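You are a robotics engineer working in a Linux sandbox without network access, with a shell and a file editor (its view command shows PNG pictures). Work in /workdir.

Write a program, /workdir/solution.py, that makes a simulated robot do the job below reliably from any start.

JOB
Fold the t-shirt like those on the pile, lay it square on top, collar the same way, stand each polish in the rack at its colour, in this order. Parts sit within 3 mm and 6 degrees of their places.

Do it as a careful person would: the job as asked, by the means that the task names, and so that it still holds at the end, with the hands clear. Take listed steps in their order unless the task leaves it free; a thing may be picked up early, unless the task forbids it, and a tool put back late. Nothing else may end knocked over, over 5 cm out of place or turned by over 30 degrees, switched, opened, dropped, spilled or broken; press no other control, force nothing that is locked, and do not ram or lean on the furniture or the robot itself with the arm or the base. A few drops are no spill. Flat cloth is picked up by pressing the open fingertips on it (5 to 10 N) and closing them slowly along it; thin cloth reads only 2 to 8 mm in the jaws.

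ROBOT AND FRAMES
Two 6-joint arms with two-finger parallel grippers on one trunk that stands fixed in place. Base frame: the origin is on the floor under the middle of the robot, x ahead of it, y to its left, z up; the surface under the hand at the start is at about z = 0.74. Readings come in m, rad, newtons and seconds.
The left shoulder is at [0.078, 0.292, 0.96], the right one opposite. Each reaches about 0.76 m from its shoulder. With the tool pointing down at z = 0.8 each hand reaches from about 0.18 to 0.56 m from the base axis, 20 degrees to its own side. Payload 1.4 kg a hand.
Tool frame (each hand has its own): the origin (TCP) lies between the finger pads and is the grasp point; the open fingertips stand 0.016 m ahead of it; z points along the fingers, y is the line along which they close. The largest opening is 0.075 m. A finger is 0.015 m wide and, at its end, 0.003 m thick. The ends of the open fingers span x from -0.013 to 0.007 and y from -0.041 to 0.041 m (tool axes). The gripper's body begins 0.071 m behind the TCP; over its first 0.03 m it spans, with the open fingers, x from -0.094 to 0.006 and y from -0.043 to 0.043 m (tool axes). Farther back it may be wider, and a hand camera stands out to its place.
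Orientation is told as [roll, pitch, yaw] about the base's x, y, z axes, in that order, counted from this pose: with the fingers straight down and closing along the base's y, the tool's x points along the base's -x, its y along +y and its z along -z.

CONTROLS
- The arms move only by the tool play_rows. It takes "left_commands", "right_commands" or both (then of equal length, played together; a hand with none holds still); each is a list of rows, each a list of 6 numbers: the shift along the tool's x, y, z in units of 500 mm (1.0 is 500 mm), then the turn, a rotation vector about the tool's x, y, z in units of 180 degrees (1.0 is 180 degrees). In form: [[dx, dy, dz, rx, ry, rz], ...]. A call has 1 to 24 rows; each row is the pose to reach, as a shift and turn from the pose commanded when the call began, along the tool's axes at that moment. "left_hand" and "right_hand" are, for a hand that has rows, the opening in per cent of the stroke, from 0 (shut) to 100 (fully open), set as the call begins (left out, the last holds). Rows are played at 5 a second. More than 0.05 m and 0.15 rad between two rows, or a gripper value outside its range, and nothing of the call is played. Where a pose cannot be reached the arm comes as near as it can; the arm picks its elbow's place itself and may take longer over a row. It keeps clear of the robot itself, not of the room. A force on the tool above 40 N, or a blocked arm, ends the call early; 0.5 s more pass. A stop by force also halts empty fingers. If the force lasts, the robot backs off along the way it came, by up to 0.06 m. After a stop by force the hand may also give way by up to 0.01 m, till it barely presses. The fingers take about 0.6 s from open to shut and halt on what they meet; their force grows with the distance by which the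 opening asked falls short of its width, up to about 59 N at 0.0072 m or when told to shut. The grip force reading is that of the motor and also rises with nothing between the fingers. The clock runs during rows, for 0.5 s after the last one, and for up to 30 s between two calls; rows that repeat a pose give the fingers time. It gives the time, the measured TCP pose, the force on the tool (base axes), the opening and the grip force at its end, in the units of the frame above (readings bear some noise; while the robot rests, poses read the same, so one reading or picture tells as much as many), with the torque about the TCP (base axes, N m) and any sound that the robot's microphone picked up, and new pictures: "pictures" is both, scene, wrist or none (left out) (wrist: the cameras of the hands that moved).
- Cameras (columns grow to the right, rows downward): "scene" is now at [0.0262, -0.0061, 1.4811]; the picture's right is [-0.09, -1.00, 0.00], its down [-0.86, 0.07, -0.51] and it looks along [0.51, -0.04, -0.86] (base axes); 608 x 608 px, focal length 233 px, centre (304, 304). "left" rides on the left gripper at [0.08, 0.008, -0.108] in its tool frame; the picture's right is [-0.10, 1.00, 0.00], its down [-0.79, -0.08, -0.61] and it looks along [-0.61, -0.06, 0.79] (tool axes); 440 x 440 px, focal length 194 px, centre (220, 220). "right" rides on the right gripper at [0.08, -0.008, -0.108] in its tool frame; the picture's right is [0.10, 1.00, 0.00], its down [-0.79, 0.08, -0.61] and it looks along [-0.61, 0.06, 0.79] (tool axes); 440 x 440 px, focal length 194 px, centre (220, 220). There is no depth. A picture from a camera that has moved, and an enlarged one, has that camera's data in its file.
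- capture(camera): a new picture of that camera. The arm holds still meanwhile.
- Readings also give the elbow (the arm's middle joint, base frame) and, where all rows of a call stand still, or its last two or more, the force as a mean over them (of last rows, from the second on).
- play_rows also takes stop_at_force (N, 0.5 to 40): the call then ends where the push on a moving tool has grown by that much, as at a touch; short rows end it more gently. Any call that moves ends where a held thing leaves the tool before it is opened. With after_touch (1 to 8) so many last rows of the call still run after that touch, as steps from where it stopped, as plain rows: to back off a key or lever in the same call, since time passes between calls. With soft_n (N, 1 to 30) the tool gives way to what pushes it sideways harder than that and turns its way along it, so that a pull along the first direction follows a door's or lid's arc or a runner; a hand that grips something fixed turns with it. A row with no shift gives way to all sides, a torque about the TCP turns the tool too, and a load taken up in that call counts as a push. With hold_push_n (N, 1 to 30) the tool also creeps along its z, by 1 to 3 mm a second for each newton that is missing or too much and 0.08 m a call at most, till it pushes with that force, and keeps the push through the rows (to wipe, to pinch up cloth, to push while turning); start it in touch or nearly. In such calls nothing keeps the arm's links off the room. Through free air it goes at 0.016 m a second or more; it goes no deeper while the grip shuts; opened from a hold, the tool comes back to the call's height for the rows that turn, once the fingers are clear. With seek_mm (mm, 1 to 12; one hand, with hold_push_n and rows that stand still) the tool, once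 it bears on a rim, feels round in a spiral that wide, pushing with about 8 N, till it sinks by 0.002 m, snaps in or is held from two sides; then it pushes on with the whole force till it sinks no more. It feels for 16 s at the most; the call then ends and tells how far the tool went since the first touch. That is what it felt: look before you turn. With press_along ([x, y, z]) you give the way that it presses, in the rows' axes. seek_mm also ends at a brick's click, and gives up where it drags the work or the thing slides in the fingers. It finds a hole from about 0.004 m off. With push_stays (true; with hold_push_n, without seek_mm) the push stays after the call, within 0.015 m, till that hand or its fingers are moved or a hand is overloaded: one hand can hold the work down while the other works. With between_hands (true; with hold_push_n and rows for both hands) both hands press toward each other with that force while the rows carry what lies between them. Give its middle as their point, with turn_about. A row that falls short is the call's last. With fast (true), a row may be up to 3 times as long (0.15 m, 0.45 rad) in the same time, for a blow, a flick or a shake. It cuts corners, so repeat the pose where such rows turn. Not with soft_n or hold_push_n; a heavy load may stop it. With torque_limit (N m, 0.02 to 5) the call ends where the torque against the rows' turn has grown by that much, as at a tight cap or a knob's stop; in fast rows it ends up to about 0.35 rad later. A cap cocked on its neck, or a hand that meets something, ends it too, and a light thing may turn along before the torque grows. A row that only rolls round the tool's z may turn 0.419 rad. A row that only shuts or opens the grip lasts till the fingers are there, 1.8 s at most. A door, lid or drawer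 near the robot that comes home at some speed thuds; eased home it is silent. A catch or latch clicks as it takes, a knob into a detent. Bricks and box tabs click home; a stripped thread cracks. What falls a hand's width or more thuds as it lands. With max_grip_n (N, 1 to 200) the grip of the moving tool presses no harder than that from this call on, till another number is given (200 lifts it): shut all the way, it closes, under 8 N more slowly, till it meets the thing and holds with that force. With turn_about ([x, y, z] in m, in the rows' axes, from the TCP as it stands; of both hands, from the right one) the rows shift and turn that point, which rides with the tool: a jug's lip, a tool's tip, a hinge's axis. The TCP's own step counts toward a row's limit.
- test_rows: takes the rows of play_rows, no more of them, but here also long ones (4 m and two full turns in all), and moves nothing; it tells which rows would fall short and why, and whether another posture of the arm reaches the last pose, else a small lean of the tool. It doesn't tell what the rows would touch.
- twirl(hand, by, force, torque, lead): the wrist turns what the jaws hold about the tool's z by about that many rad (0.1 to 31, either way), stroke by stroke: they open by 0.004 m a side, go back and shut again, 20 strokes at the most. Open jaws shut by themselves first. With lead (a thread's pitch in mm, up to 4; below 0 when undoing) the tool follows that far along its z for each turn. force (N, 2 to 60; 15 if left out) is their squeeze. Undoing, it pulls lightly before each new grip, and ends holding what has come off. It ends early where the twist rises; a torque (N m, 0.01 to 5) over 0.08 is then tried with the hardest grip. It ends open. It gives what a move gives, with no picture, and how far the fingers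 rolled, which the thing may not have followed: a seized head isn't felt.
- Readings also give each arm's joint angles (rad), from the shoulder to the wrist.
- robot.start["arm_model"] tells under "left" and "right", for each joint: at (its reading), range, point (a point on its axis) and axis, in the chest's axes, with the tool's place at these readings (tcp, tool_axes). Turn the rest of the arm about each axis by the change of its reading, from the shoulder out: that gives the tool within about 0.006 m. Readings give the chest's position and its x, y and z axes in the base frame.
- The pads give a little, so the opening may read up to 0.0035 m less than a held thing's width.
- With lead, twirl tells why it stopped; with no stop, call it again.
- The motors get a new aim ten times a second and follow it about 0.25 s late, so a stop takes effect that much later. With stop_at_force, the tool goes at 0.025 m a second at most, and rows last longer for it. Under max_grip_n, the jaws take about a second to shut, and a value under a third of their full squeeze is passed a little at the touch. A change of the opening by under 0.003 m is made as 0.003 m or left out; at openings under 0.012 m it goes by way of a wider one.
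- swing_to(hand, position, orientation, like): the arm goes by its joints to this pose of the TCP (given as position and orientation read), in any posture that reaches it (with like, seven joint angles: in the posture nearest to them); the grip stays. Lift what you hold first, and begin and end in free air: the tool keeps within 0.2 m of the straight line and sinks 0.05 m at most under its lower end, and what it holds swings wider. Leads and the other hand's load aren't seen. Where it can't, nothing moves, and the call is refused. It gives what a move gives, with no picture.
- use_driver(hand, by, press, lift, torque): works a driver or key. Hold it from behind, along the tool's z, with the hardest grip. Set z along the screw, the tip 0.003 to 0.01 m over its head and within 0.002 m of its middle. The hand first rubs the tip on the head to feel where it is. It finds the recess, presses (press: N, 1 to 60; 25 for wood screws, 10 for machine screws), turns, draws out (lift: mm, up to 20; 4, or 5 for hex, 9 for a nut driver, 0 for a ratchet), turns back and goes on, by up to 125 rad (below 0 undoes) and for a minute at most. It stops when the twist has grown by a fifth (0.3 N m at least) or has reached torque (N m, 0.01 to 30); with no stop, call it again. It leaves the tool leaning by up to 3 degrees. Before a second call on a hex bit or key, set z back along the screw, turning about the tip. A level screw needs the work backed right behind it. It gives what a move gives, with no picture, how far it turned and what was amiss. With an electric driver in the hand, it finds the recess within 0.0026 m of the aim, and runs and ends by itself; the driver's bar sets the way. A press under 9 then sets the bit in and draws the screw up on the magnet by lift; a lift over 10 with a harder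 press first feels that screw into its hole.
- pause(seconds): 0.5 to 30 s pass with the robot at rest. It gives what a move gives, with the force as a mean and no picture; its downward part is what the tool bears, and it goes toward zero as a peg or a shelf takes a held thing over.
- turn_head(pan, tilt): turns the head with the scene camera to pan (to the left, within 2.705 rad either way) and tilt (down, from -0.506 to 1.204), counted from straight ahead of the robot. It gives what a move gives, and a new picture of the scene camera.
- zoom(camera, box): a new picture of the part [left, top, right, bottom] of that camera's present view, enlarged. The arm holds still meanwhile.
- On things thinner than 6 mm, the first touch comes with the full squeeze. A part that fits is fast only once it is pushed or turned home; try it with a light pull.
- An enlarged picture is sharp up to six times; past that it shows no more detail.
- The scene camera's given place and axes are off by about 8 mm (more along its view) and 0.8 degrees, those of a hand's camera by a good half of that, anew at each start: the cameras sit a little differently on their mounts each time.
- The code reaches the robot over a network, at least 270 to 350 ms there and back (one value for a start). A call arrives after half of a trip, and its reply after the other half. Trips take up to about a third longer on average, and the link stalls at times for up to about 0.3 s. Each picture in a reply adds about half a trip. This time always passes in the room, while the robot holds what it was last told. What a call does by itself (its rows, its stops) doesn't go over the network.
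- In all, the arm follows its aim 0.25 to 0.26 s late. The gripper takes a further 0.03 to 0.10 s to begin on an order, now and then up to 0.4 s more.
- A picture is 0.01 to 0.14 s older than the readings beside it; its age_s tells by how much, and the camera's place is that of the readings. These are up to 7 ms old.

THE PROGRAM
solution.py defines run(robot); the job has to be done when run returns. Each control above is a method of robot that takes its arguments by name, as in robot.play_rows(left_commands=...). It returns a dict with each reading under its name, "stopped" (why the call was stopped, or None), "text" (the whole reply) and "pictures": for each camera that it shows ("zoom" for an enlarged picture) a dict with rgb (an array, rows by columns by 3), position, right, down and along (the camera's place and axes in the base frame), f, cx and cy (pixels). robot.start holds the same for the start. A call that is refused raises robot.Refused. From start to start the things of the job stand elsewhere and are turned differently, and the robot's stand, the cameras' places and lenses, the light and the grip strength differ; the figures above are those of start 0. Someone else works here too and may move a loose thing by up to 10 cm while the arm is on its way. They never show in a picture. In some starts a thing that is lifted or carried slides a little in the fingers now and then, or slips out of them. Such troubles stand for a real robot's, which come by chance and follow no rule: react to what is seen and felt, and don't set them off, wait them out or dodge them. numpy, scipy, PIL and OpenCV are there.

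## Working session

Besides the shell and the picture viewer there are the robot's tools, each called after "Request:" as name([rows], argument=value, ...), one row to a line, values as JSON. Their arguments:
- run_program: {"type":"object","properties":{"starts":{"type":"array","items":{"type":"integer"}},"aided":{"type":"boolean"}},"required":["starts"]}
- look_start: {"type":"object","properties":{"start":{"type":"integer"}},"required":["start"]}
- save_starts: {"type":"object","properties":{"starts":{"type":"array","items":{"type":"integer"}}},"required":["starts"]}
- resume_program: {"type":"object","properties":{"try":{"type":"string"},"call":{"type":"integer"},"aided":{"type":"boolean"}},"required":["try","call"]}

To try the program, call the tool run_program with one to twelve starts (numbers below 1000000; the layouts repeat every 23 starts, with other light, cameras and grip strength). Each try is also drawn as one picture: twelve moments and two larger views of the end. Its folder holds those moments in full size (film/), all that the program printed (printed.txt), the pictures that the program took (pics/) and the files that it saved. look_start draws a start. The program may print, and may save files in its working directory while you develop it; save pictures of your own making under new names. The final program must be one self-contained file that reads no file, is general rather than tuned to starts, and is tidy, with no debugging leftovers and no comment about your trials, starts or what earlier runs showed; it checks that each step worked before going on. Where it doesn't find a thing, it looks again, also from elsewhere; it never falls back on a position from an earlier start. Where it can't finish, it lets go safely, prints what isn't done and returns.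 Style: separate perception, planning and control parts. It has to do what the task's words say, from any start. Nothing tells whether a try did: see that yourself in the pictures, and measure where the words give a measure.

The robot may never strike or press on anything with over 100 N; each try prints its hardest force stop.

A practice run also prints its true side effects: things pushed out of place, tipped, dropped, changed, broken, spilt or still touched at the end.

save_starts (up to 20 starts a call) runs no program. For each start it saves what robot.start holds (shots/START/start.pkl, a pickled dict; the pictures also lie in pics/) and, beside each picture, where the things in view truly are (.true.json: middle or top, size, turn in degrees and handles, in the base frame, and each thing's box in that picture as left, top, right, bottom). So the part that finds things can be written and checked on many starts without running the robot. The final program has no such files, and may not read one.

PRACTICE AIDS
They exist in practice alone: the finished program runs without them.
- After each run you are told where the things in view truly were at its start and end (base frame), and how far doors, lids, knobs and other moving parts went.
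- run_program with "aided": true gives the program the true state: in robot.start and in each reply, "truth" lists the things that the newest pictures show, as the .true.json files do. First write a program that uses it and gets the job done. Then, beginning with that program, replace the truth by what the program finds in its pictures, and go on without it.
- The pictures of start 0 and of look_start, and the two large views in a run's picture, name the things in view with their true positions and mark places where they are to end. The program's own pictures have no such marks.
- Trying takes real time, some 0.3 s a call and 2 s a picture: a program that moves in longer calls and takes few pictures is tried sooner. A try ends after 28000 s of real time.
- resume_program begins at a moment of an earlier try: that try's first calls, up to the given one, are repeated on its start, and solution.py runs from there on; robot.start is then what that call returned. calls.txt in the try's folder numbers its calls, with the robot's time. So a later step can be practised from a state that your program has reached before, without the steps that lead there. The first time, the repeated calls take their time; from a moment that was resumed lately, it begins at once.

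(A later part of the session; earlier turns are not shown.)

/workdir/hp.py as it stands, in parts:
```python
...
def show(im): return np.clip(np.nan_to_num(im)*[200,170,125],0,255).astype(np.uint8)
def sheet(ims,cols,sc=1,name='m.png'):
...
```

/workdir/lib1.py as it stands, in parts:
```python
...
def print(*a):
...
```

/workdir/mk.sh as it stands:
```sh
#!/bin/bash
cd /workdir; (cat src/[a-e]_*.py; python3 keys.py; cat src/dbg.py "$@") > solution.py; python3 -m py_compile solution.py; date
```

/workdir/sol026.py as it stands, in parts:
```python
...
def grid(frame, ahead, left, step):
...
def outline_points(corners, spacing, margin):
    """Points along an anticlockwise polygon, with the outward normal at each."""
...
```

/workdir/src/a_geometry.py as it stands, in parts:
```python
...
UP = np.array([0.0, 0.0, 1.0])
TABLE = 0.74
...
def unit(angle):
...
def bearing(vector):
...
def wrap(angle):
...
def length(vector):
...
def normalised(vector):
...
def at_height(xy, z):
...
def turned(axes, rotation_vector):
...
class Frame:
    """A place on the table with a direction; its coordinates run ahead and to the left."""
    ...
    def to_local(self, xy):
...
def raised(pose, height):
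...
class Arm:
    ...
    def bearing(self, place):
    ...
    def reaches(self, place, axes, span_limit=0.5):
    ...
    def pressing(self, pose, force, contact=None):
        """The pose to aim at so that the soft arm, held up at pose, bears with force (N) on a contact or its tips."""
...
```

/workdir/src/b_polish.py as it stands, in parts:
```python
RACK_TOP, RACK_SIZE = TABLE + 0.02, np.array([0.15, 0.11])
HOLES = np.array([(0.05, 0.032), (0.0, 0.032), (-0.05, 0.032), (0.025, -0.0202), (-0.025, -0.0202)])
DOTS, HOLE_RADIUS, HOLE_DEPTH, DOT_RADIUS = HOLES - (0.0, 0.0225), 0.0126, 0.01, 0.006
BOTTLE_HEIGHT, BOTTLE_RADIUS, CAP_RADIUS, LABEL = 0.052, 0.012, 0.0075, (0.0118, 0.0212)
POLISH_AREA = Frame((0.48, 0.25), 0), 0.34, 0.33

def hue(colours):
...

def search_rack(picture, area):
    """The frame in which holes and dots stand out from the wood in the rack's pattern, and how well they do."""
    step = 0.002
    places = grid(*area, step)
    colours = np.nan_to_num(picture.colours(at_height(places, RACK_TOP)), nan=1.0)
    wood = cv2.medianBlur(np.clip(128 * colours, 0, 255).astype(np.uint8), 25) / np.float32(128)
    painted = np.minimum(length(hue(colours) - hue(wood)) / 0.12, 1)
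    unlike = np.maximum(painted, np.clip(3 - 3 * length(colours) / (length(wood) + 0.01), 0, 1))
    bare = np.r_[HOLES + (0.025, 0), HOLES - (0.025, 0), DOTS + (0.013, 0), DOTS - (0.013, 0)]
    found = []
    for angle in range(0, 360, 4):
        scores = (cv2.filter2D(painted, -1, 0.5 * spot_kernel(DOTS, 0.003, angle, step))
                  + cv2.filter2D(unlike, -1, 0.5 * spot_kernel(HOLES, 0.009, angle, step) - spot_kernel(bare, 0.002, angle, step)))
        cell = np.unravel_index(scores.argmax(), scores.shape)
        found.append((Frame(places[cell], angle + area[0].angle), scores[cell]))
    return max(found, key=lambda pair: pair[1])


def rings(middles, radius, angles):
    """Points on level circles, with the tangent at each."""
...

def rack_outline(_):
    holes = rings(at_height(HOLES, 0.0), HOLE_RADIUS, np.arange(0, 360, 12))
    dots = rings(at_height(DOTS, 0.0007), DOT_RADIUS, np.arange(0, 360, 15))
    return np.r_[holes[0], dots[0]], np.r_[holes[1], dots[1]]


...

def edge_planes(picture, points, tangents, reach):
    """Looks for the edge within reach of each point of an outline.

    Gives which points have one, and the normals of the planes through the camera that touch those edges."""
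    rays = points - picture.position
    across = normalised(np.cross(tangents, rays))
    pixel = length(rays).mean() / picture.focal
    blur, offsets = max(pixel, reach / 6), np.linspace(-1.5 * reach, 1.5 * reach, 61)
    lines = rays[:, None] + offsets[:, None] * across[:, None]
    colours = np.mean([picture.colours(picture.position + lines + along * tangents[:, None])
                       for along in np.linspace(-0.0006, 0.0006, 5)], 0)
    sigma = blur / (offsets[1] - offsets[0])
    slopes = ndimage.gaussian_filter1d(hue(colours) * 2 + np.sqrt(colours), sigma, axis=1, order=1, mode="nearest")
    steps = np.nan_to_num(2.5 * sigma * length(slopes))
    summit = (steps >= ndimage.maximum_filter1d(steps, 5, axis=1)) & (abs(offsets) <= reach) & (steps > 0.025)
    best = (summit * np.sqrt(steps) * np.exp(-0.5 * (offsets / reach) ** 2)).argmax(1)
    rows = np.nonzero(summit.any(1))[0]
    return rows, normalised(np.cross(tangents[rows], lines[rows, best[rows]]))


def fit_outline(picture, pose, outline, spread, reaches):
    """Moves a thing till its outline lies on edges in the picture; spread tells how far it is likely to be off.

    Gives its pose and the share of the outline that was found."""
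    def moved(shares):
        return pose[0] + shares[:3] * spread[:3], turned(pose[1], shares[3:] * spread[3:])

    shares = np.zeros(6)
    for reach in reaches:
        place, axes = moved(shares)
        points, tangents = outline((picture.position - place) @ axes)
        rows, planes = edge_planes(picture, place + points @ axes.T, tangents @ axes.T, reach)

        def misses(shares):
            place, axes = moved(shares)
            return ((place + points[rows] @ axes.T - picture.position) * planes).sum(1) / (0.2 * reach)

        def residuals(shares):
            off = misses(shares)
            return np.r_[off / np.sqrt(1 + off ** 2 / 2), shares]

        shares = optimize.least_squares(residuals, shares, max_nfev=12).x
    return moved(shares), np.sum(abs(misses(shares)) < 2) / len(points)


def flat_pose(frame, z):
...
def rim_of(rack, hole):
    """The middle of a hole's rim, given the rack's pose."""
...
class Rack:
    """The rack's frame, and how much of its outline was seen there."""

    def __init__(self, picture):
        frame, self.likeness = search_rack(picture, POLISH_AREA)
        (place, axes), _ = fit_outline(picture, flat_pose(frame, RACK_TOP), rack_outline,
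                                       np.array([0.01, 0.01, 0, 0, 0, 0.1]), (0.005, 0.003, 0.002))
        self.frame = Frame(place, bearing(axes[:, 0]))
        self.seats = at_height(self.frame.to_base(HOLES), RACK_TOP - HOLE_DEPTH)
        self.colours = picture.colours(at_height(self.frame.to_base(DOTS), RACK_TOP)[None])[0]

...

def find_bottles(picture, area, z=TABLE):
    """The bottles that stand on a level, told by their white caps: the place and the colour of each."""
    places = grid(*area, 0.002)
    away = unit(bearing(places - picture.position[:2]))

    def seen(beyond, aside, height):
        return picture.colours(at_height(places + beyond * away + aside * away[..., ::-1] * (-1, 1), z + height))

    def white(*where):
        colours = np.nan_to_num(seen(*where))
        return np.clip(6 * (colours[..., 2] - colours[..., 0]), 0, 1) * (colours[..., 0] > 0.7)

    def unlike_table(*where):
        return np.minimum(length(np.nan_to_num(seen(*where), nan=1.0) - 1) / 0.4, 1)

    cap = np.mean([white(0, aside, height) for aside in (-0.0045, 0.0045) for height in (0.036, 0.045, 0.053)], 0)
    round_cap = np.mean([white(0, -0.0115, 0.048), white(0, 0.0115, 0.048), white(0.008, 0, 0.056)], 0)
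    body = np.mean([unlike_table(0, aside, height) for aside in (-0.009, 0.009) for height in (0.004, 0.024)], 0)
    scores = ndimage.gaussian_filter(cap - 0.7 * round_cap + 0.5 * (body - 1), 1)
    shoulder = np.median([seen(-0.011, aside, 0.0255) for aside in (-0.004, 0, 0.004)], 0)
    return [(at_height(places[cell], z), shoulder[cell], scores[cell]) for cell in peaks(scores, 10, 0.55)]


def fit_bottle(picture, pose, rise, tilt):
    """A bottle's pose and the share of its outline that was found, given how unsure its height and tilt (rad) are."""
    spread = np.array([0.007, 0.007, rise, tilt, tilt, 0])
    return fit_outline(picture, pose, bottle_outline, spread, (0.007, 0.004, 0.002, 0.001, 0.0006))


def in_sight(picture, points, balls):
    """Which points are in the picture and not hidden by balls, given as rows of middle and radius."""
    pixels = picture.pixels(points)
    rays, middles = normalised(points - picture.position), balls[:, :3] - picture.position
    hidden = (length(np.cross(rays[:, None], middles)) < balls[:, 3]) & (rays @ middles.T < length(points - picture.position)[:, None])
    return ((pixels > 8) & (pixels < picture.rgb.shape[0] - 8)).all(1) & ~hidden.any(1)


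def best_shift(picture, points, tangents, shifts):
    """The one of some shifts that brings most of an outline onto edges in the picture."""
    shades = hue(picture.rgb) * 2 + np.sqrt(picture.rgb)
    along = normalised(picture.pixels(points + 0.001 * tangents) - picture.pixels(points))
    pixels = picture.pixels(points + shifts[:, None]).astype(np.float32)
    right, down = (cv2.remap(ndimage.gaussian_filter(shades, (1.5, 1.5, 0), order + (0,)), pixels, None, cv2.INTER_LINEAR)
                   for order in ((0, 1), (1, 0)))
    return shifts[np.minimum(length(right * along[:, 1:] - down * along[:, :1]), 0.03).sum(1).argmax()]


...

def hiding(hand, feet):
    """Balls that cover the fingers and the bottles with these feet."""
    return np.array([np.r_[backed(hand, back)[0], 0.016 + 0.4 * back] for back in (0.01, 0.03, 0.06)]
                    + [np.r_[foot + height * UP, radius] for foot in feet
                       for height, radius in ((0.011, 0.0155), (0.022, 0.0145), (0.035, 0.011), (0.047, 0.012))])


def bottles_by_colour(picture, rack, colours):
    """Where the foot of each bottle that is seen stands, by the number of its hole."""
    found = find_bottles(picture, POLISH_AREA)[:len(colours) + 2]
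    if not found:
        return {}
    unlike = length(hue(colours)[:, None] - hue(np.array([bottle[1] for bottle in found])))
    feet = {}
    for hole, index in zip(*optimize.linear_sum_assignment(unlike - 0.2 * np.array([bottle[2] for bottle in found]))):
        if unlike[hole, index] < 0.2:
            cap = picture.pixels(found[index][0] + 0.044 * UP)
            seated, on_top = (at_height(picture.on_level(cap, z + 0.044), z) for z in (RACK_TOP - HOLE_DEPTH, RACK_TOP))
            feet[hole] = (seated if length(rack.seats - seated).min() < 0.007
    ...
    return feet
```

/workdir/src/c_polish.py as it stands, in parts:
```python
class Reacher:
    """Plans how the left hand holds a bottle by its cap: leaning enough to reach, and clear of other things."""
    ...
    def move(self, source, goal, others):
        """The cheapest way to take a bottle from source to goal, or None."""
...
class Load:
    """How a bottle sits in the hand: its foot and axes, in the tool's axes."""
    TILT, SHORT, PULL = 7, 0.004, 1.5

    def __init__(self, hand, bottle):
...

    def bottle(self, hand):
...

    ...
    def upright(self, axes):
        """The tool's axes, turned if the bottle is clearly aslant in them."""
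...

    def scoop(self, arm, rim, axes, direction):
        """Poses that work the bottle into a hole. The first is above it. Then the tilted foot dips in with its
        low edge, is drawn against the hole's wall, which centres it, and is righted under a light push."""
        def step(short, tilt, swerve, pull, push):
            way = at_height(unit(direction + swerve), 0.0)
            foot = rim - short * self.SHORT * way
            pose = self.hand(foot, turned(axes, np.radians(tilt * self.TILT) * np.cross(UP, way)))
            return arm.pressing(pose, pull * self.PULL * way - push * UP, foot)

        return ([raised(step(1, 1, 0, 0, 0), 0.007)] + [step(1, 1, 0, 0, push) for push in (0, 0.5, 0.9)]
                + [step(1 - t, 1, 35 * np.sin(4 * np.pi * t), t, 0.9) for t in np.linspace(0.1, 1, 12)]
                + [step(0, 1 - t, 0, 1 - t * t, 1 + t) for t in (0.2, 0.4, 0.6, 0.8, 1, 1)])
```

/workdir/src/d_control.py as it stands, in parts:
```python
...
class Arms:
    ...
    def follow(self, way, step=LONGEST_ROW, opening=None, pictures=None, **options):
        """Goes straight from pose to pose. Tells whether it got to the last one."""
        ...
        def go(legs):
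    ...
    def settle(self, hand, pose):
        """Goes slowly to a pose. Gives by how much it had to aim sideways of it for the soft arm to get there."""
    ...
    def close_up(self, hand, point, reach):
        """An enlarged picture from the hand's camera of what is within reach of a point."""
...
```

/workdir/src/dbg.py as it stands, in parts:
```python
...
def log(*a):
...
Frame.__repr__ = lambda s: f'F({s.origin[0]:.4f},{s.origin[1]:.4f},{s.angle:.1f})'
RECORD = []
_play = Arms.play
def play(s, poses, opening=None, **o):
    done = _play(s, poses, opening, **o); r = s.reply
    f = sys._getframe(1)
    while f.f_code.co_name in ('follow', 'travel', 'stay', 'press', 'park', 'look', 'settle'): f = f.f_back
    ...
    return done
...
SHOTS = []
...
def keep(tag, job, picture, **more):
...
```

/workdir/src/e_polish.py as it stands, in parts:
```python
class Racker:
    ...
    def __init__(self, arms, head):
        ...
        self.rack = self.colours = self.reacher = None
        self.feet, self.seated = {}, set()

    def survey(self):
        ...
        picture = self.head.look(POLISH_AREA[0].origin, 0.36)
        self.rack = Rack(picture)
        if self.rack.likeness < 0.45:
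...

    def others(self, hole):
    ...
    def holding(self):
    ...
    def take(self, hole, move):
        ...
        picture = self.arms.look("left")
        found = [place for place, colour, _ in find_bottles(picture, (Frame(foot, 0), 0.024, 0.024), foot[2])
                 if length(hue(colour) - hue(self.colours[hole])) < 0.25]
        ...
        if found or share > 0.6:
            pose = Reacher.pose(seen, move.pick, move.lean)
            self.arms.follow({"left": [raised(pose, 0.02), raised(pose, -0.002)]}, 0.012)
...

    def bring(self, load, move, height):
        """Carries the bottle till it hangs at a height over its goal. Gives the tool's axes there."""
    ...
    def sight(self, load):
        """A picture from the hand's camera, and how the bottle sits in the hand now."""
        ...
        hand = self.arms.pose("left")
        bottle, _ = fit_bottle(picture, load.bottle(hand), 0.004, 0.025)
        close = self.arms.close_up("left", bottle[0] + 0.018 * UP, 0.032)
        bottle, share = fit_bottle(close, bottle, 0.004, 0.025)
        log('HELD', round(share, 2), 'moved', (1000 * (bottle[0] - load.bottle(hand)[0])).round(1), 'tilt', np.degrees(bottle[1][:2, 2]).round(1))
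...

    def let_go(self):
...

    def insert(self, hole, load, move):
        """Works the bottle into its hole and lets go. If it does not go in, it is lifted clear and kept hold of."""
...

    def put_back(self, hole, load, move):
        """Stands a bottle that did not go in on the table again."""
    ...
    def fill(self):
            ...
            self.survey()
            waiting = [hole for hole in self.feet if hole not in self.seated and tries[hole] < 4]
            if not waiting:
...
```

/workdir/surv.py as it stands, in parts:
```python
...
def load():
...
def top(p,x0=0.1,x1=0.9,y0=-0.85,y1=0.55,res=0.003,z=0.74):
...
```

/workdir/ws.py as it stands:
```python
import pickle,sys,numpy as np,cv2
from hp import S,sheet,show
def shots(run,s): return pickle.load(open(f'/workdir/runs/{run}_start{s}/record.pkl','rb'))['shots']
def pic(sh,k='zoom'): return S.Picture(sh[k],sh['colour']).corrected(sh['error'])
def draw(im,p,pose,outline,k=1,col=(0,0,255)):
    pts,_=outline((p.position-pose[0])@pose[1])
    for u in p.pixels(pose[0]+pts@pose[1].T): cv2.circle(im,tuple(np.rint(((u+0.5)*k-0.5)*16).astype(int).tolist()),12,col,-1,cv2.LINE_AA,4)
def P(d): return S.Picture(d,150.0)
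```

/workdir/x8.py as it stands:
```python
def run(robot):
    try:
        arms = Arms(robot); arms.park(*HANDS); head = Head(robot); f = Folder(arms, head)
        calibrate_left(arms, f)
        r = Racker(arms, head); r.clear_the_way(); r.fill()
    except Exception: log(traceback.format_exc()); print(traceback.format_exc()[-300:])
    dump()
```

```bash
cd /workdir; python3 - <<'E'
s=open('src/b_polish.py').read()
a=s.index('def rack_outline'); b=s.index('def edge_planes')
s=s[:a]+'''def joined(parts):
    return tuple(np.concatenate(column) for column in zip(*parts))


def rack_outline(sides=False):
    """Points and tangents on the rims of the holes and dots, and if asked on the edges of the rack's top."""
    points, normals = outline_points(RACK_SIZE / 2 * [(1, 1), (-1, 1), (-1, -1), (1, -1)], 0.007, 0.01)
    return joined([rings(at_height(HOLES, 0.0), HOLE_RADIUS, np.arange(0, 360, 12)),
                   rings(at_height(DOTS, 0.0007), DOT_RADIUS, np.arange(0, 360, 15))]
                  + [(at_height(points, 0.0), np.cross(UP, at_height(normals, 0.0)))] * sides)


def bottle_outline(viewpoint):
    """The edges of a bottle's foot, label and cap, and its sides, as seen from a point in its own axes."""
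    facing, label = bearing(viewpoint), BOTTLE_RADIUS + 0.0003
    parts = [rings(height * UP, radius, facing + np.linspace(-65, 65, count)) for height, radius, count in
             ((0.0004, BOTTLE_RADIUS - 0.0007, 21), (LABEL[0], label, 11), (LABEL[1], label, 11), (0.03, CAP_RADIUS, 11))]
    parts.append(rings(BOTTLE_HEIGHT * UP, CAP_RADIUS - 0.001, facing + np.linspace(135, 225, 7)))
    for radius, heights in ((BOTTLE_RADIUS, (0.003, 0.009)), (label, (0.013, 0.02)), (CAP_RADIUS, (0.032, 0.0355))):
        graze = np.degrees(np.arccos(radius / length(viewpoint[:2])))
        sides, _ = rings(np.outer(np.linspace(*heights, 7), UP), radius, facing + np.array([-graze, graze]))
        parts.append((sides, np.tile(UP, (len(sides), 1))))
    return joined(parts)


'''+s[b:]
s=s.replace('''def fit_outline(picture, pose, outline, spread, reaches):
    """Moves a thing till its outline lies on edges in the picture; spread tells how far it is likely to be off.
''','''def fit_outline(picture, pose, outline, spread, reaches):
    """Moves a thing till its outline lies on edges in the picture; spread tells how far it is likely to be off.
''')
s=s.replace('''        points, tangents = outline((picture.position - place) @ axes)
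''','''        points, tangents = outline
''').replace('''    shares = np.zeros(6)
    for reach in reaches:
        place, axes = moved(shares)
        points, tangents = outline
''','''    (points, tangents), shares = outline, np.zeros(6)
    for reach in reaches:
        place, axes = moved(shares)
''')
s=s.replace("flat_pose(frame, RACK_TOP), rack_outline,\n","flat_pose(frame, RACK_TOP), rack_outline(),\n")
a=s.index('def fit_bottle'); b=s.index('def in_sight')
s=s[:a]+s[b:]
a=s.index('def best_shift'); b=s.index('def hiding')
s=s[:a]+'''def shifted_onto_edges(picture, pose, outline, shifts):
    """A thing's pose after the one of some shifts that brings most of its outline onto edges in the picture."""
    points, tangents = pose[0] + outline[0] @ pose[1].T, outline[1] @ pose[1].T
    shades = hue(picture.rgb) * 2 + np.sqrt(picture.rgb)
    along = normalised(picture.pixels(points + 0.001 * tangents) - picture.pixels(points))
    pixels = picture.pixels(points + shifts[:, None]).astype(np.float32)
    right, down = (cv2.remap(ndimage.gaussian_filter(shades, (1.2, 1.2, 0), order + (0,)), pixels, None, cv2.INTER_LINEAR)
                   for order in ((0, 1), (1, 0)))
    strengths = np.minimum(length(right * along[:, 1:] - down * along[:, :1]), 0.03)
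    return pose[0] + shifts[strengths.sum(1).argmax()], pose[1]


def shifts_within(reaches, step):
    return np.stack(np.meshgrid(*(step * np.arange(-round(reach / step), round(reach / step) + 1) for reach in reaches)),
                    -1).reshape(-1, 3)


def fit_bottle(picture, pose, reaches):
    """A bottle's pose within reach of a guess in x, y and z, and the share of its outline that was found."""
    outline = bottle_outline((picture.position - pose[0]) @ pose[1])
    ray = normalised(pose[0] + 0.02 * UP - picture.position)
    shifts = shifts_within(reaches, 0.001)
    if reaches[2]:
        shifts = shifts[abs(shifts @ ray) < 0.0006]
    return fit_outline(picture, shifted_onto_edges(picture, pose, outline, shifts), outline,
                       np.array([0.003, 0.003, 0.003, 0.025, 0.025, 0]), (0.002, 0.0012, 0.0006))


def fit_rack(picture, pose, balls, rise):
    """The rack's pose near a guess whose height may be off by rise, and the share that was found of what
    balls leave in sight of it."""
    def outline(pose):
        points, tangents = rack_outline(sides=True)
        seen = in_sight(picture, pose[0] + points @ pose[1].T, balls)
        return points[seen], tangents[seen]

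    if len(outline(pose)[0]) < 30:
        return pose, 0.0
    pose = shifted_onto_edges(picture, pose, outline(pose), shifts_within((0.016, 0.016, rise), 0.0015))
    return fit_outline(picture, pose, outline(pose), np.array([0.003, 0.003, rise / 2, 0.02, 0.02, 0.02]), (0.003, 0.002, 0.0012))


'''+s[b:]
open('src/b_polish.py','w').write(s)
E
./mk.sh x8.py; cat > t22.py <<'E'
import pickle,sys,numpy as np,cv2,glob,re,time
from hp import S,sheet,show
from ws import *
np.set_printoptions(precision=1,suppress=True,linewidth=200)
rng=np.random.default_rng(0); A=[];B=[]
def draw(im,p,pose,k):
    pts,_=S.bottle_outline((p.position-pose[0])@pose[1])
    for u in p.pixels(pose[0]+pts@pose[1].T): cv2.circle(im,tuple(np.rint(((u+0.5)*k-0.5)*16).astype(int).tolist()),12,(255,0,0),-1,cv2.LINE_AA,4)
for f in sorted(glob.glob('runs/030_*')):
    s=int(f.split('start')[1]); sh=shots('030',s); n=0
    for i,d in enumerate(sh[:40]):
        p=P(d['picture'])
        if d['tag']=='pre':
            b,share=S.fit_bottle(p,(d['foot'],np.eye(3)),(0.024,0.024,0)); n=0; lean=np.degrees(np.arccos(-d['hand'][1][2,2])); A.append((share,s,i,*(1000*(b[0]-d['seen'])),*(1000*(b[0]-d['foot']))))
            rest=S.Reacher.pose(np.zeros(3),0.,lean); load=S.Load(rest,(np.zeros(3),np.eye(3)))
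        else:
            n+=1
            if n>2: continue
            g=load.bottle(d['hand']); b,sh1=S.fit_bottle(p,g,(0.012,)*3); c=P(d['close'])
            b2,sh2=S.fit_outline(c,b,S.bottle_outline((c.position-b[0])@b[1]),np.array([.003,.003,.003,.025,.025,0]),(0.0012,0.0006))
            B.append((sh2,sh1,s,i,*(1000*(b2[0]-g[0])),*(1000*(b2[0]-b[0])),*(1000*(b2[0]-d['bottle'][0])),*np.degrees(b2[1][:2,2]),c,b2))
A=np.array(A)*[100,1,1,1,1,1,1,1,1]; print(A[A[:,0].argsort()][:6]); print(np.percentile(A,[2,10,50,90,98],axis=0))
B.sort(key=lambda b:b[0]); M=np.array([b[:-2] for b in B]); M[:,:2]*=100; print(M[:8]); print(np.percentile(M,[2,10,50,90,98],axis=0))
ims=[]
for b in B[:8]:
    p=b[-2]; im=cv2.resize(show(p.rgb),(260,260),interpolation=cv2.INTER_AREA); draw(im,p,b[-1],260/p.rgb.shape[0]); ims.append(im[::-1,::-1])
sheet(ims,4)
E
python3 t22.py
```

```text
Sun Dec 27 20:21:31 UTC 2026
[[  56.3 1018.    21.     0.8    0.3   -1.2   -6.6    1.5    0.8]
 [  56.3 1018.    20.     0.7    0.3   -1.1   -6.2    1.7    0.1]
 [  59.2 1018.    18.    -3.3   -1.5   -4.3   -6.2    1.9   -0.2]
 [  60.2 1019.    12.     0.4   -0.4   -0.8    1.     1.4    1.5]
 [  61.2 1019.    10.     1.2   -0.4   -2.1    1.2    1.5   -2.4]
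 [  62.1 1023.     0.    -0.     3.     5.7   -0.7   -3.    -1.3]]
[[  58.6 1012.     0.    -6.7   -0.8   -4.6   -7.6   -4.    -3.5]
 [  63.1 1017.     0.    -2.6   -0.4   -1.9   -5.6   -2.1   -2.1]
 [  74.8 1020.     8.    -0.    -0.    -0.1   -0.9    1.1    0.6]
 [  95.1 1029.    23.     1.2    0.4    2.2    3.     3.6    3.5]
 [  98.1 1032.    29.2    1.9    2.6    5.5    5.6    6.4    5. ]]
[[  47.6   54.4 1018.     7.     0.3    3.7   -1.4    1.1   -0.    -0.6    0.8   -0.    -3.1   -1.4   -0.4]
 [  56.3   65.  1019.     7.    -2.8    4.1   -2.    -0.2    0.2    0.5    4.7   -0.6  -17.1   -2.2   -1.6]
 [  64.1   64.1 1012.     7.     3.     0.7   -1.4   -0.6    0.2    0.1    1.8   -0.3   -0.7   -0.4    0.1]
 [  66.    54.4 1019.    13.     1.5    3.    -0.4    0.1   -0.1    0.4    0.3   -0.2   -0.3   -1.2    0.5]
 [  67.    72.8 1012.    14.     2.4    0.2   -0.6   -1.3    0.1    0.6   -0.     0.     0.     0.2    0.5]
 [  68.    68.9 1028.     5.     1.1    3.9    2.3   -0.1    0.5    0.9    0.2   -0.2   -0.3    0.5   -1.4]
 [  68.    67.  1029.     5.     4.7    1.8   -2.7    0.     1.3   -1.3    2.4   -0.5   -1.5    2.3   -0.5]
 [  68.    74.8 1032.    13.    -0.9    2.2   -1.8    0.    -0.     0.8    0.5   -0.1   -0.3   -0.2   -0.5]]
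[[  61.4   54.4 1012.     1.    -8.4   -1.1   -5.1   -2.2   -0.5   -2.9   -2.8   -2.8  -17.5   -2.1   -1.4]
 [  69.9   64.4 1012.     1.    -4.    -0.4   -3.8   -1.8   -0.4   -2.    -0.3   -1.5  -12.4   -1.5   -0.9]
 [  86.4   74.8 1023.     8.5   -0.6    1.5    0.    -0.     0.     0.2    0.2   -0.    -0.1   -0.3   -0. ]
 [  93.2   89.3 1029.    18.     1.9    4.2    3.     0.9    0.3    1.1    2.     0.1    0.2    0.8    2. ]
 [  94.5   92.2 1032.    34.     3.6    5.4    4.     1.4    1.1    2.2    4.6    0.4    0.6    3.1    5.8]]
```

View /workdir/m.png

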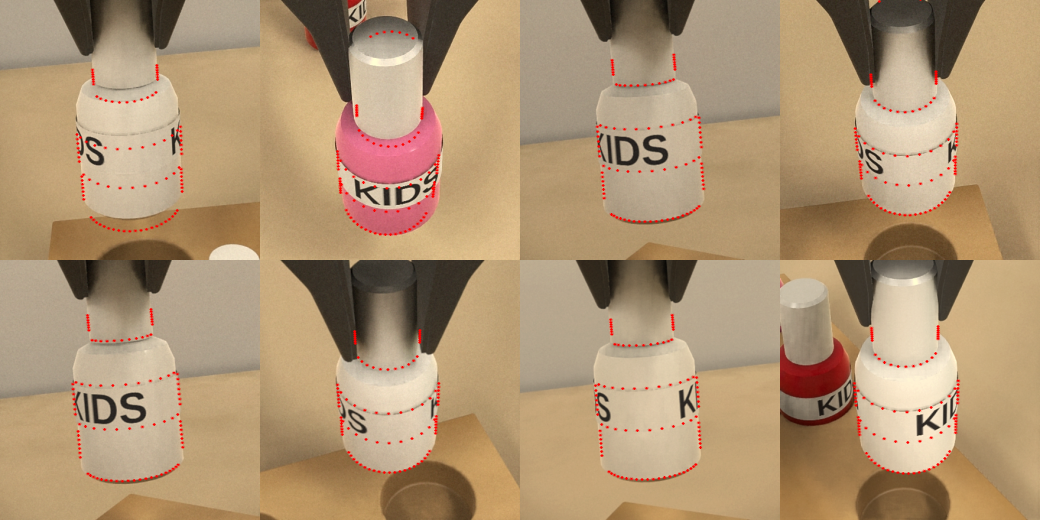

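```bash
cd /workdir; python3 - <<'E'
s=open('src/b_polish.py').read()
s=s.replace('''def search_rack(picture, area):
    """The frame in which holes and dots stand out from the wood in the rack's pattern, and how well they do."""''','''def search_rack(picture, area, last):
    """The frame in which holes and dots stand out from the wood in the rack's pattern, and how well they do.
    As bottles hide the pattern, the frame in which the rack was last seen is favoured."""''')
s=s.replace('''        cell = np.unravel_index(scores.argmax(), scores.shape)
''','''        if last and abs(wrap(angle - last.angle)) < 10:
            scores += 0.2 * (length(places - last.origin) < 0.012)
        cell = np.unravel_index(scores.argmax(), scores.shape)
''')
s=s.replace('''    def __init__(self, picture):
        frame, self.likeness = search_rack(picture, POLISH_AREA)''','''    def __init__(self, picture, last=None):
        frame, self.likeness = search_rack(picture, POLISH_AREA, last)''')
s=s.replace('''def fit_rack(picture, pose, balls, rise):''','''def refit_bottle(close_up, pose):
    outline = bottle_outline((close_up.position - pose[0]) @ pose[1])
    return fit_outline(close_up, pose, outline, BOTTLE_SPREAD, (0.003, 0.0015, 0.0006))


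def fit_rack(picture, pose, balls, rise):''')
s=s.replace('''outline,
                       np.array([0.003, 0.003, 0.003, 0.025, 0.025, 0]), (0.002, 0.0012, 0.0006))''','''outline, BOTTLE_SPREAD,
                       (0.002, 0.0012, 0.0006))''')
s=s.replace("POLISH_AREA = ","BOTTLE_SPREAD = np.array([0.003, 0.003, 0.003, 0.025, 0.025, 0.0])\nPOLISH_AREA = ")
s=s.replace('''def find_bottles(picture, area, z=TABLE):
    """The bottles that stand on a level, told''','''def find_bottles(picture):
    """The bottles that stand on the table, told''').replace("places = grid(*area, 0.002)\n    away","places = grid(*POLISH_AREA, 0.002)\n    away").replace("(-1, 1), z + height))","(-1, 1), TABLE + height))").replace("at_height(places[cell], z), shoulder","at_height(places[cell], TABLE), shoulder").replace("find_bottles(picture, POLISH_AREA)","find_bottles(picture)")
open('src/b_polish.py','w').write(s)

s=open('src/c_polish.py').read()
a=s.index('    def scoop(')
s=s[:a]+'''    def scoop(self, arm, rim, axes, direction):
        """Poses that work the bottle into a hole. From above it, the tilted foot dips in with its low edge
        and is drawn against the hole's wall, which centres it: gently, then harder. Last it is righted."""
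        def step(short, tilt, swerve, pull, push):
            way = at_height(unit(direction + swerve), 0.0)
            foot = rim - short * self.SHORT * way
            pose = self.hand(foot, turned(axes, np.radians(tilt * self.TILT) * np.cross(UP, way)))
            return arm.pressing(pose, pull * way - push * UP, foot)

        def draw(first, last):
            return [step(max(0, 1 - pull), 1, 35 * np.sin(2 * np.pi * t), pull, 0.9)
                    for t, pull in zip(np.linspace(1 / 7, 1, 7), np.linspace(first, last, 7))]

        return Scoop(raised(step(1, 1, 0, 0, 0), 0.007), [step(1, 1, 0, 0, push) for push in (0, 0.5, 0.9)] + draw(0.2, 0.9),
                     draw(1.1, 1.8), [step(0, 1 - t, 0, 0.8 * (1 - t), 1 + 1.5 * t) for t in (0.25, 0.5, 0.75, 1, 1)])


Scoop = collections.namedtuple("Scoop", "above gentle harder righting")
'''
s=s.replace("TILT, SHORT, PULL = 7, 0.004, 1.5","TILT, SHORT = 7, 0.004")
open('src/c_polish.py','w').write(s)

s=open('src/e_polish.py').read()
s=s.replace('''        self.feet, self.seated = {}, set()
''','''        self.feet, self.seated, self.levels = {}, set(), []
''')
s=s.replace("self.rack = Rack(picture)","self.rack = Rack(picture, self.rack and self.rack.frame)")
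a=s.index("        found = [place for"); b=s.index("            pose = Reacher.pose(seen")
s=s[:a]+'''        (seen, _), share = fit_bottle(picture, (foot, np.eye(3)), (0.022, 0.022, 0))
        log('PRE', hole, (1000 * (seen - foot)).round(1), round(share, 2)); keep('pre', self, picture, foot=foot, seen=seen)
        if share > 0.45:
'''+s[b:]
s=s.replace('''        bottle, _ = fit_bottle(picture, load.bottle(hand), 0.004, 0.025)
''','''        bottle, _ = fit_bottle(picture, load.bottle(hand), (0.012, 0.012, 0.012))
''').replace("fit_bottle(close, bottle, 0.004, 0.025)","refit_bottle(close, bottle)")
a=s.index("    def insert("); b=s.index("    def put_back(")
s=s[:a]+'''    def sight_rack(self, picture, hole, load):
        """The rack's pose as the hand's camera sees it, or None. Its level is best known from when it was empty."""
        hand = self.arms.pose("left")
        guess = flat_pose(self.rack.frame, np.median(self.levels or [RACK_TOP]))
        rack, share = fit_rack(picture, guess, hiding(hand, [load.bottle(hand)[0]] + self.others(hole)),
                               0.0015 if self.levels else 0.0075)
        log('SIGHT', hole, 'rack', (1000 * (rack[0] - guess[0])).round(1), round(share, 2)); SHOTS[-1].update(rack_pose=rack, hole=hole)
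        if share > 0.7:
            self.levels.append(rack[0][2])
        return rack if share > 0.5 else None

    def work_in(self, load, rim, axes, direction):
        """One try at the hole. Tells whether the bottle is in."""
        def depth_after(poses):
            self.arms.follow({"left": [(place + off / 2, turn) for place, turn in poses]})
            o = load.bottle(self.arms.pose('left'))[0] - rim; log('STAGE', len(poses), (1000 * np.r_[Frame((0, 0), direction).to_local(o), o[2]]).round(1))
            return rim[2] - load.bottle(self.arms.pose("left"))[0][2]

        scoop = load.scoop(self.reacher.arm, rim, axes, direction)
        off = self.arms.settle("left", scoop.above)
        if depth_after(scoop.gentle) < 0.004 and depth_after(scoop.harder) < 0.002:
            return False
        return depth_after(scoop.righting) > 0.006 and self.holding()

    def insert(self, hole, load, move):
        """Works the bottle into its hole and lets go. If it does not go in, it is lifted clear and kept hold of."""
        axes = self.bring(load, move, 0.032)
        for swerve in (0, 0, 40, -40):
            if not self.holding():
                break
            picture, load = self.sight(load)
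            rack, axes = self.sight_rack(picture, hole, load), load.upright(axes)
            if rack is None:
                break
            rim = rim_of(rack, hole)
            if self.work_in(load, rim, axes, move.put + 180 + swerve):
                log('TRY IN')
                self.let_go()
                self.seated.add(hole)
                return
            log('TRY RIM')
            self.arms.follow({"left": [raised(self.arms.pose("left"), 0.014), load.hand(rim + 0.022 * UP, axes)]}, 0.008)
        self.arms.follow({"left": [load.hand(move.goal + Reacher.CARRY * UP, axes)]}, 0.02)

'''+s[b:]
s=s.replace("tries[hole] < 4","tries[hole] < 3")
open('src/e_polish.py','w').write(s)
s=open('src/dbg.py').read()
s=s.replace('''    done = _play(s, poses, opening, **o); r = s.reply
''','''    if s.reply['clock'] > LIMIT[0]: raise KeyboardInterrupt
    done = _play(s, poses, opening, **o); r = s.reply
''').replace("RECORD = []","RECORD = []; LIMIT = [1e9]")
open('src/dbg.py','w').write(s)
E
sed -i 's/except Exception/except BaseException/; s/^    try:/    LIMIT[0] = 400\n    try:/' x8.py; ./mk.sh x8.py; cat > t23.py <<'E'
import glob,numpy as np
from hp import S
from ws import *
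A=[]
for f in sorted(glob.glob('runs/030_*')):
    for d in shots('030',int(f.split('start')[1]))[:20]:
        if d['tag']=='pre':
            p=P(d['picture'])
            for dy in (0.04,-0.04): A.append(S.fit_bottle(p,(d['foot']+[0,dy,0],np.eye(3)),(0.012,0.012,0))[1])
print(np.percentile(A,[50,75,90,95,100]))
E
python3 t23.py; python3 fake.py 5 2>&1 | tail -3
```

```text
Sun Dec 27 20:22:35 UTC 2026
[0.3398 0.4078 0.466  0.5049 0.7573]
KeyboardInterrupt

  time 401
```

```bash
cd /workdir; sed -i 's/if share > 0.45:/if share > 0.5:/' src/e_polish.py; cat x4.py; cat pl.py | head -30; for s in 0 9 11; do echo == $s; grep -E "^(PLAN|PILE|SHORT|SEARCH|HALF)|truth|TEXT" runs/026_start$s/log.txt | sed -E 's/np.float64//g' | awk '/truth/{t=$0; if(last==t||l2==t)next; l2=last; last=t} {print}' | cut -c1-210 | tail -n +4; done
```

```text
def run(robot):
    try:
        arms = Arms(robot); arms.park(*HANDS); head = Head(robot); f = Folder(arms, head)
        f.calibrate(); f.find_shirt(); f.fold_in_half(); f.drag = 2.4; f.fetch_pile()
        f.slide_pile(Berth(f.home, HOME_LEEWAY), loaded=True)
    except Exception: log(traceback.format_exc()); print(traceback.format_exc()[-300:])
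    dump()
import re, sys, numpy as np
def parse(run, s):
    out=[]; cur=None; tr=[]; last=None; est=None
    for l in open(f'runs/{run}_start{s}/log.txt'):
        n=lambda t: list(map(float,re.findall(r'-?\d+\.?\d*(?:e-?\d+)?',t.replace('np.float64','').replace('inf','99'))))
        if l.startswith('   truth'): tr.append(n(l))
        elif l.startswith('PLAN'):
            v=n(l); cur=dict(cost=min(v[:3]),side=v[4]%360,slant=v[5],off=v[6],st=v[7:10],there=v[-3:],before=last,est0=est,short=[],notes=[]); out.append(cur); tr=[]
        elif l.startswith('SHORT') and cur: cur['short'].append(n(l))
        elif 'TEXT' in l and cur and ('stopped' in l or 'reach' in l): cur['notes'].append('F' if 'stopped' in l else 'R')
        elif l.startswith(('PILE','SEARCH')):
            t=sorted(tr,key=lambda t:t[2]); tr=[]
            if t: last=[(a[0],a[1],a[3]) for a in t]
            v=n(l); est=v[:3]+v[-1:] if 'None' not in l else None
            if cur and l.startswith('PILE'): cur['after']=last; cur['est']=est
    return out
if __name__=='__main__':
  for s in sys.argv[2:]:
    print('==',s)
    for c in parse(sys.argv[1],s):
        if 'after' not in c: continue
        b,a,t,e0=np.array(c['before']),np.array(c['after']),np.array(c['there']),np.array(c['est0'][:3])
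        w=lambda x:(x+180)%360-180
        f=lambda d:f"{1000*d[0]:4.0f},{1000*d[1]:4.0f},{w(d[2]):4.0f}"
        sh=c['short']
        print(f"s{c['side']:<3.0f} f{c['slant']:3.0f} u{1000*c['off']:4.0f} {[int(x) for x in c['st'][:3]]} plan {f(t-e0)} low {f(a[0]-b[0])} t-l {f(a[-1]-a[0])} {np.round(sh[-1][:3]).astype(int) if sh else ''}",*c['notes'])
== 0
SEARCH F(0.4715,-0.5698,5.4) 0.9633738398551941
PILE F(0.4724,-0.5710,6.1) expected F(0.4715,-0.5698,5.4) 0.9806364178657532
PLAN inf 0.677 0.759 9 86.0 0 0.054 [180.      4.    -44.     -0.002] [  0.4789  -0.5214 -13.4855]
SHORT [1.2 3.7 1.7] [3.2 0.  0. ]
   truth [0.479, -0.521, 0.771] -15.0
   truth [0.476, -0.524, 0.75] -16.0
PILE F(0.4800,-0.5203,-14.1) expected F(0.4789,-0.5214,-13.5) 0.9800897836685181
PLAN 0.423 0.527 0.64 9 86.0 -6 -0.052 [180.   0. -36.   0.] [ 0.4807 -0.4175 33.9009]
SHORT [ -9.1  10.6 -15.3] [9.4 0.  0. ]
    TEXT ['right hand out of reach, approached as far as the arm can: row 2 (row 2: the arm is stretched; short by 0.004 m and 0.0 rad)']
   truth [0.414, -0.411, 0.771] 50.0
   truth [0.484, -0.456, 0.75] 17.0
PILE F(0.4113,-0.4092,50.5) expected F(0.4807,-0.4175,33.9) 0.9794377088546753
PILE F(0.4108,-0.4108,50.2) expected F(0.4113,-0.4092,50.5) 0.9802449941635132
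PLAN inf 0.393 0.469 9 180.0 -5 -0.027 [180.      4.      0.     -0.002] [ 0.3811 -0.4525 69.3319]
SHORT [-42.  -20.4   2.9] [46.5  0.   0. ]
   truth [0.405, -0.449, 0.771] 69.0
   truth [0.483, -0.46, 0.75] 19.0
PILE F(0.4011,-0.4492,69.5) expected F(0.3811,-0.4525,69.3) 0.980412483215332
PLAN 0.288 0.399 0.451 9 -5.0 8 -0.032 [180.      4.      0.     -0.002] [ 0.4194 -0.3508 84.3656]
    TEXT ['stopped in row 4 (right hand): the force on the tool passed its limit at 40 N (the readings are from after the stop); the commanded pose is now the measured one']
   truth [0.427, -0.379, 0.771] 77.0
   truth [0.504, -0.386, 0.75] 26.0
PILE F(0.4242,-0.3767,77.3) expected F(0.4194,-0.3508,84.4) 0.9807599782943726
PLAN inf 0.378 0.498 9 86.0 -1 0.004 [180.    -13.      0.      0.008] [ 0.3994 -0.3689 76.8376]
SHORT [-25.    8.9 -16.7] [26.4  0.   0. ]
   truth [0.407, -0.373, 0.771] 76.0
   truth [0.492, -0.383, 0.75] 24.0
PILE F(0.4047,-0.3712,76.2) expected F(0.3994,-0.3689,76.8) 0.9803084135055542
PLAN 0.146 0.267 0.375 9 -5.0 1 -0.032 [180.      4.      0.     -0.002] [ 0.4103 -0.3496 82.2898]
SHORT [ 0.1  4.8 -2.1] [3.7 0.  0. ]
   truth [0.417, -0.344, 0.771] 82.0
   truth [0.502, -0.344, 0.75] 30.0
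PILE F(0.4150,-0.3417,82.1) expected F(0.4103,-0.3496,82.3) 0.9799466729164124
PLAN inf 0.546 0.658 9 180.0 4 0.02 [180.     11.      0.     -0.005] [ 0.3903 -0.4226 56.2646]
SHORT [-3.4 -5.7 -3.2] [5.7 0.  0. ]
   truth [0.408, -0.434, 0.771] 56.0
   truth [0.491, -0.463, 0.75] 4.0
PILE F(0.4057,-0.4342,55.9) expected F(0.3903,-0.4226,56.3) 0.980512261390686
PLAN 0.382 0.441 0.547 9 270.0 -5 0.053 [ 90.     30.    -10.     -0.004] [ 0.4542 -0.4955 31.2542]
SHORT [ 3.7 -5.  -2.8] [5.9 0.  0. ]
   truth [0.451, -0.495, 0.771] 29.0
   truth [0.5, -0.483, 0.75] 2.0
PILE F(0.4491,-0.4958,28.9) expected F(0.4542,-0.4955,31.3) 0.9800941944122314
PLAN 0.249 0.352 0.467 9 270.0 0 0.041 [90.    30.     0.    -0.005] [ 0.4724 -0.5708  6.0676]
SHORT [ 1.3 -4.4 -1.9] [4.4 0.  0. ]
   truth [0.485, -0.577, 0.771] 16.0
   truth [0.53, -0.574, 0.75] -7.0
PILE F(0.4841,-0.5789,16.8) expected F(0.4724,-0.5708,6.1) 0.9807888865470886
== 9
SEARCH F(0.5243,-0.5800,-19.0) 0.9650729894638062
PILE F(0.5252,-0.5805,-18.7) expected F(0.5243,-0.5800,-19.0) 0.9795254468917847
PLAN 0.568 0.659 0.823 9 86.0 1 -0.047 [180.     -6.    -44.      0.004] [ 0.5348 -0.4834 14.0436]
SHORT [ -7.3  12.7 -20.1] [9.9 0.  0. ]
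   truth [0.537, -0.499, 0.771] 19.0
   truth [0.544, -0.517, 0.75] 5.0
PILE F(0.5351,-0.4968,19.3) expected F(0.5348,-0.4834,14.0) 0.9805647730827332
PLAN inf 0.803 0.861 9 86.0 6 0.052 [180.     -6.    -44.      0.004] [ 0.5281 -0.4709  7.0552]
SHORT [-1.2  4.6 -0.6] [4.2 0.  0. ]
   truth [0.532, -0.455, 0.771] 4.0
   truth [0.53, -0.484, 0.75] -9.0
PILE F(0.5311,-0.4528,4.9) expected F(0.5281,-0.4709,7.1) 0.9792513251304626
PLAN inf 0.57 0.681 9 86.0 4 -0.062 [180.   0. -44.   0.] [ 0.4928 -0.3658 42.0993]
SHORT [-13.    9.7 -18.7] [11.9  0.   0. ]
    TEXT ['right hand out of reach, approached as far as the arm can: row 2 (row 2: the arm is stretched; short by 0.008 m and 0.0 rad)']
   truth [0.424, -0.372, 0.771] 59.0
   truth [0.493, -0.407, 0.75] 24.0
PILE F(0.4189,-0.3688,59.5) expected F(0.4928,-0.3658,42.1) 0.9793212413787842
PILE F(0.4193,-0.3706,59.1) expected F(0.4189,-0.3688,59.5) 0.9801381826400757
PLAN 0.44 0.344 0.449 9 180.0 -5 -0.027 [180.      4.      0.     -0.002] [ 0.4033 -0.3981 69.5043]
SHORT [-22.5 -15.1  -0.4] [27.1  0.   0. ]
   truth [0.415, -0.399, 0.771] 70.0
   truth [0.492, -0.409, 0.75] 26.0
PILE F(0.4099,-0.3983,70.4) expected F(0.4033,-0.3981,69.5) 0.9800646305084229
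PLAN 0.226 0.345 0.441 9 -5.0 6 -0.032 [180.      4.      0.     -0.002] [ 0.4206 -0.3506 82.6079]
SHORT [ 3.9 15.5  0.4] [15.  0.  0.]
   truth [0.435, -0.348, 0.771] 83.0
   truth [0.51, -0.34, 0.75] 39.0
PILE F(0.4295,-0.3456,83.2) expected F(0.4206,-0.3506,82.6) 0.9796816110610962
PLAN inf 0.741 0.763 9 -5.0 8 0.022 [180.     11.      0.     -0.005] [ 0.4548 -0.2796 48.9788]
    TEXT ['stopped in row 6 (right hand): the force on the tool passed its limit at 40 N (the readings are from after the stop); the commanded pose is now the measured one']
    TEXT ['stopped in row 4 (right hand): the force on the tool passed its limit at 40 N (the readings are from after the stop); the commanded pose is now the measured one']
   truth [0.462, -0.255, 0.771] 47.0
   truth [0.511, -0.338, 0.75] 37.0
PILE F(0.4575,-0.2518,47.6) expected F(0.4548,-0.2796,49.0) 0.9776210188865662
PLAN 0.525 0.627 0.736 9 270.0 -3 0.031 [180.     11.     20.     -0.004] [ 0.5227 -0.3496 25.553 ]
SHORT [ 2.6 -7.5 -2.1] [7.3 0.  0. ]
   truth [0.52, -0.35, 0.771] 18.0
   truth [0.525, -0.362, 0.75] 29.0
PILE F(0.5169,-0.3485,18.7) expected F(0.5227,-0.3496,25.6) 0.9794520735740662
PLAN 0.419 0.52 0.625 9 270.0 2 0.019 [180.     11.     20.     -0.004] [ 0.5402 -0.4637  0.0107]
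SHORT [-2.  -8.8 -1. ] [7.8 0.  0. ]
   truth [0.549, -0.46, 0.771] -11.0
   truth [0.549, -0.467, 0.75] -1.0
PILE F(0.5480,-0.4592,-10.3) expected F(0.5402,-0.4637,0.0) 0.9790967106819153
PLAN 0.306 0.411 0.521 9 270.0 4 0.003 [180.     11.     10.     -0.005] [  0.5252  -0.5805 -18.5999]
    TEXT ['stopped in row 3 (right hand): the force on the tool passed its limit at 40 N (the readings are from after the stop); the commanded pose is now the measured one']
SHORT [-3.6 -5.3 -1.2] [5.7 0.  0. ]
   truth [0.53, -0.577, 0.771] -28.0
   truth [0.529, -0.584, 0.75] -19.0
PILE F(0.5287,-0.5780,-27.6) expected F(0.5252,-0.5805,-18.6) 0.9792140126228333
PLAN inf 0.425 0.557 9 270.0 -4 -0.051 [180.     11.     10.     -0.005] [  0.5202  -0.594  -19.9777]
SHORT [-3.2 -3.2  1. ] [4.5 0.  0. ]
   truth [0.525, -0.588, 0.771] -23.0
   truth [0.526, -0.593, 0.75] -17.0
PILE F(0.5245,-0.5888,-22.7) expected F(0.5202,-0.5940,-20.0) 0.9795681238174438
PLAN 0.289 0.388 0.573 9 86.0 -5 -0.025 [180.     11.    -36.     -0.004] [  0.5299  -0.5795 -20.0914]
SHORT [ 0.2  6.3 -4.5] [4. 0. 0.]
   truth [0.53, -0.582, 0.771] -21.0
   truth [0.53, -0.589, 0.75] -14.0
PILE F(0.5300,-0.5812,-20.1) expected F(0.5299,-0.5795,-20.1) 0.9797123074531555
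== 11
SEARCH F(0.4825,-0.5731,30.6) 0.962151050567627
PILE F(0.4858,-0.5738,31.5) expected F(0.4825,-0.5731,30.6) 0.9796942472457886
PLAN inf 0.858 0.908 9 -5.0 12 0.045 [-90.     23.      0.     -0.002] [ 0.5476 -0.5486 -1.6333]
SHORT [ 3.7 -0.4  0.9] [2.7 0.  0. ]
   truth [0.55, -0.556, 0.771] 1.0
   truth [0.548, -0.553, 0.75] -2.0
PILE F(0.5561,-0.5562,1.4) expected F(0.5476,-0.5486,-1.6) 0.9796715378761292
PLAN inf 0.764 0.832 9 86.0 6 0.006 [180.   0. -44.   0.] [ 0.5554 -0.5165 -3.2686]
SHORT [-1.3 10.  -1.7] [10.1  0.   0. ]
   truth [0.55, -0.512, 0.771] -5.0
   truth [0.547, -0.518, 0.75] -6.0
PILE F(0.5552,-0.5121,-4.4) expected F(0.5554,-0.5165,-3.3) 0.9799773693084717
PLAN 0.51 0.579 0.696 9 86.0 7 -0.063 [180.   0. -44.   0.] [ 0.5133 -0.3996 39.0249]
SHORT [-6.6 11.9 -9.2] [12.9  0.   0. ]
    TEXT ['right hand out of reach, approached as far as the arm can: row 2 (row 2: the arm is stretched; short by 0.016 m and 0.0 rad)']
   truth [0.466, -0.388, 0.771] 53.0
   truth [0.47, -0.396, 0.75] 49.0
PILE F(0.4670,-0.3845,53.2) expected F(0.5133,-0.3996,39.0) 0.9786598682403564
PLAN 0.377 0.486 0.59 9 86.0 -5 -0.035 [180.    -20.      0.      0.012] [ 0.4045 -0.3461 80.9272]
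SHORT [-10.2   4.8  -1.8] [10.4  0.   0. ]
   truth [0.396, -0.351, 0.771] 81.0
   truth [0.412, -0.355, 0.75] 78.0
PILE F(0.3952,-0.3476,81.3) expected F(0.4045,-0.3461,80.9) 0.9781408905982971
PLAN inf 0.766 0.751 9 180.0 5 0.015 [180.     11.      0.     -0.005] [ 0.3546 -0.484  55.0733]
SHORT [ 3.1 -5.5  1.4] [4.9 0.  0. ]
   truth [0.352, -0.484, 0.771] 56.0
   truth [0.358, -0.487, 0.75] 55.0
PILE F(0.3525,-0.4835,56.5) expected F(0.3546,-0.4840,55.1) 0.9796817302703857
PLAN inf 0.494 0.625 9 -5.0 -1 0.022 [180.     11.      0.     -0.005] [ 0.3899 -0.447  43.0905]
SHORT [11.5  9.   0.6] [12.9  0.   0. ]
   truth [0.392, -0.444, 0.771] 43.0
   truth [0.4, -0.448, 0.75] 42.0
PILE F(0.3932,-0.4418,43.9) expected F(0.3899,-0.4470,43.1) 0.9795801639556885
PLAN 0.345 0.45 0.574 9 270.0 -3 0.015 [ 90.     30.    -10.     -0.004] [ 0.4431 -0.5052 37.6462]
SHORT [11.5 -4.2  2.3] [11.  0.  0.]
   truth [0.438, -0.502, 0.771] 36.0
   truth [0.444, -0.503, 0.75] 36.0
PILE F(0.4389,-0.5016,36.1) expected F(0.4431,-0.5052,37.6) 0.9796918034553528
PLAN 0.257 0.373 0.537 9 270.0 -1 0.009 [90.    30.     0.    -0.005] [ 0.4858 -0.5739 31.5241]
SHORT [ 46.  -46.    4.7] [64.4  0.   0. ]
   truth [0.459, -0.532, 0.771] 31.0
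   truth [0.461, -0.524, 0.75] 33.0
PILE F(0.4618,-0.5322,32.0) expected F(0.4858,-0.5739,31.5) 0.9787738919258118
PLAN 0.222 0.333 0.502 9 270.0 -1 0.004 [90.    30.     0.    -0.005] [ 0.4862 -0.5738 31.396 ]
    TEXT ['stopped in row 5 (right hand): the force on the tool passed its limit at 40 N (the readings are from after the stop); the commanded pose is now the measured one']
   truth [0.474, -0.554, 0.771] 31.0
   truth [0.476, -0.546, 0.75] 33.0
PILE F(0.4771,-0.5547,31.8) expected F(0.4862,-0.5738,31.4) 0.9799008965492249
PLAN 0.209 0.336 0.54 9 270.0 -4 0.01 [90.    30.     0.    -0.005] [ 0.4866 -0.5731 31.4438]
SHORT [ 7.2 -7.7  1.9] [10.2  0.   0. ]
   truth [0.488, -0.58, 0.771] 31.0
   truth [0.49, -0.573, 0.75] 33.0
PILE F(0.4911,-0.5810,31.5) expected F(0.4866,-0.5731,31.4) 0.9802255630493164
```

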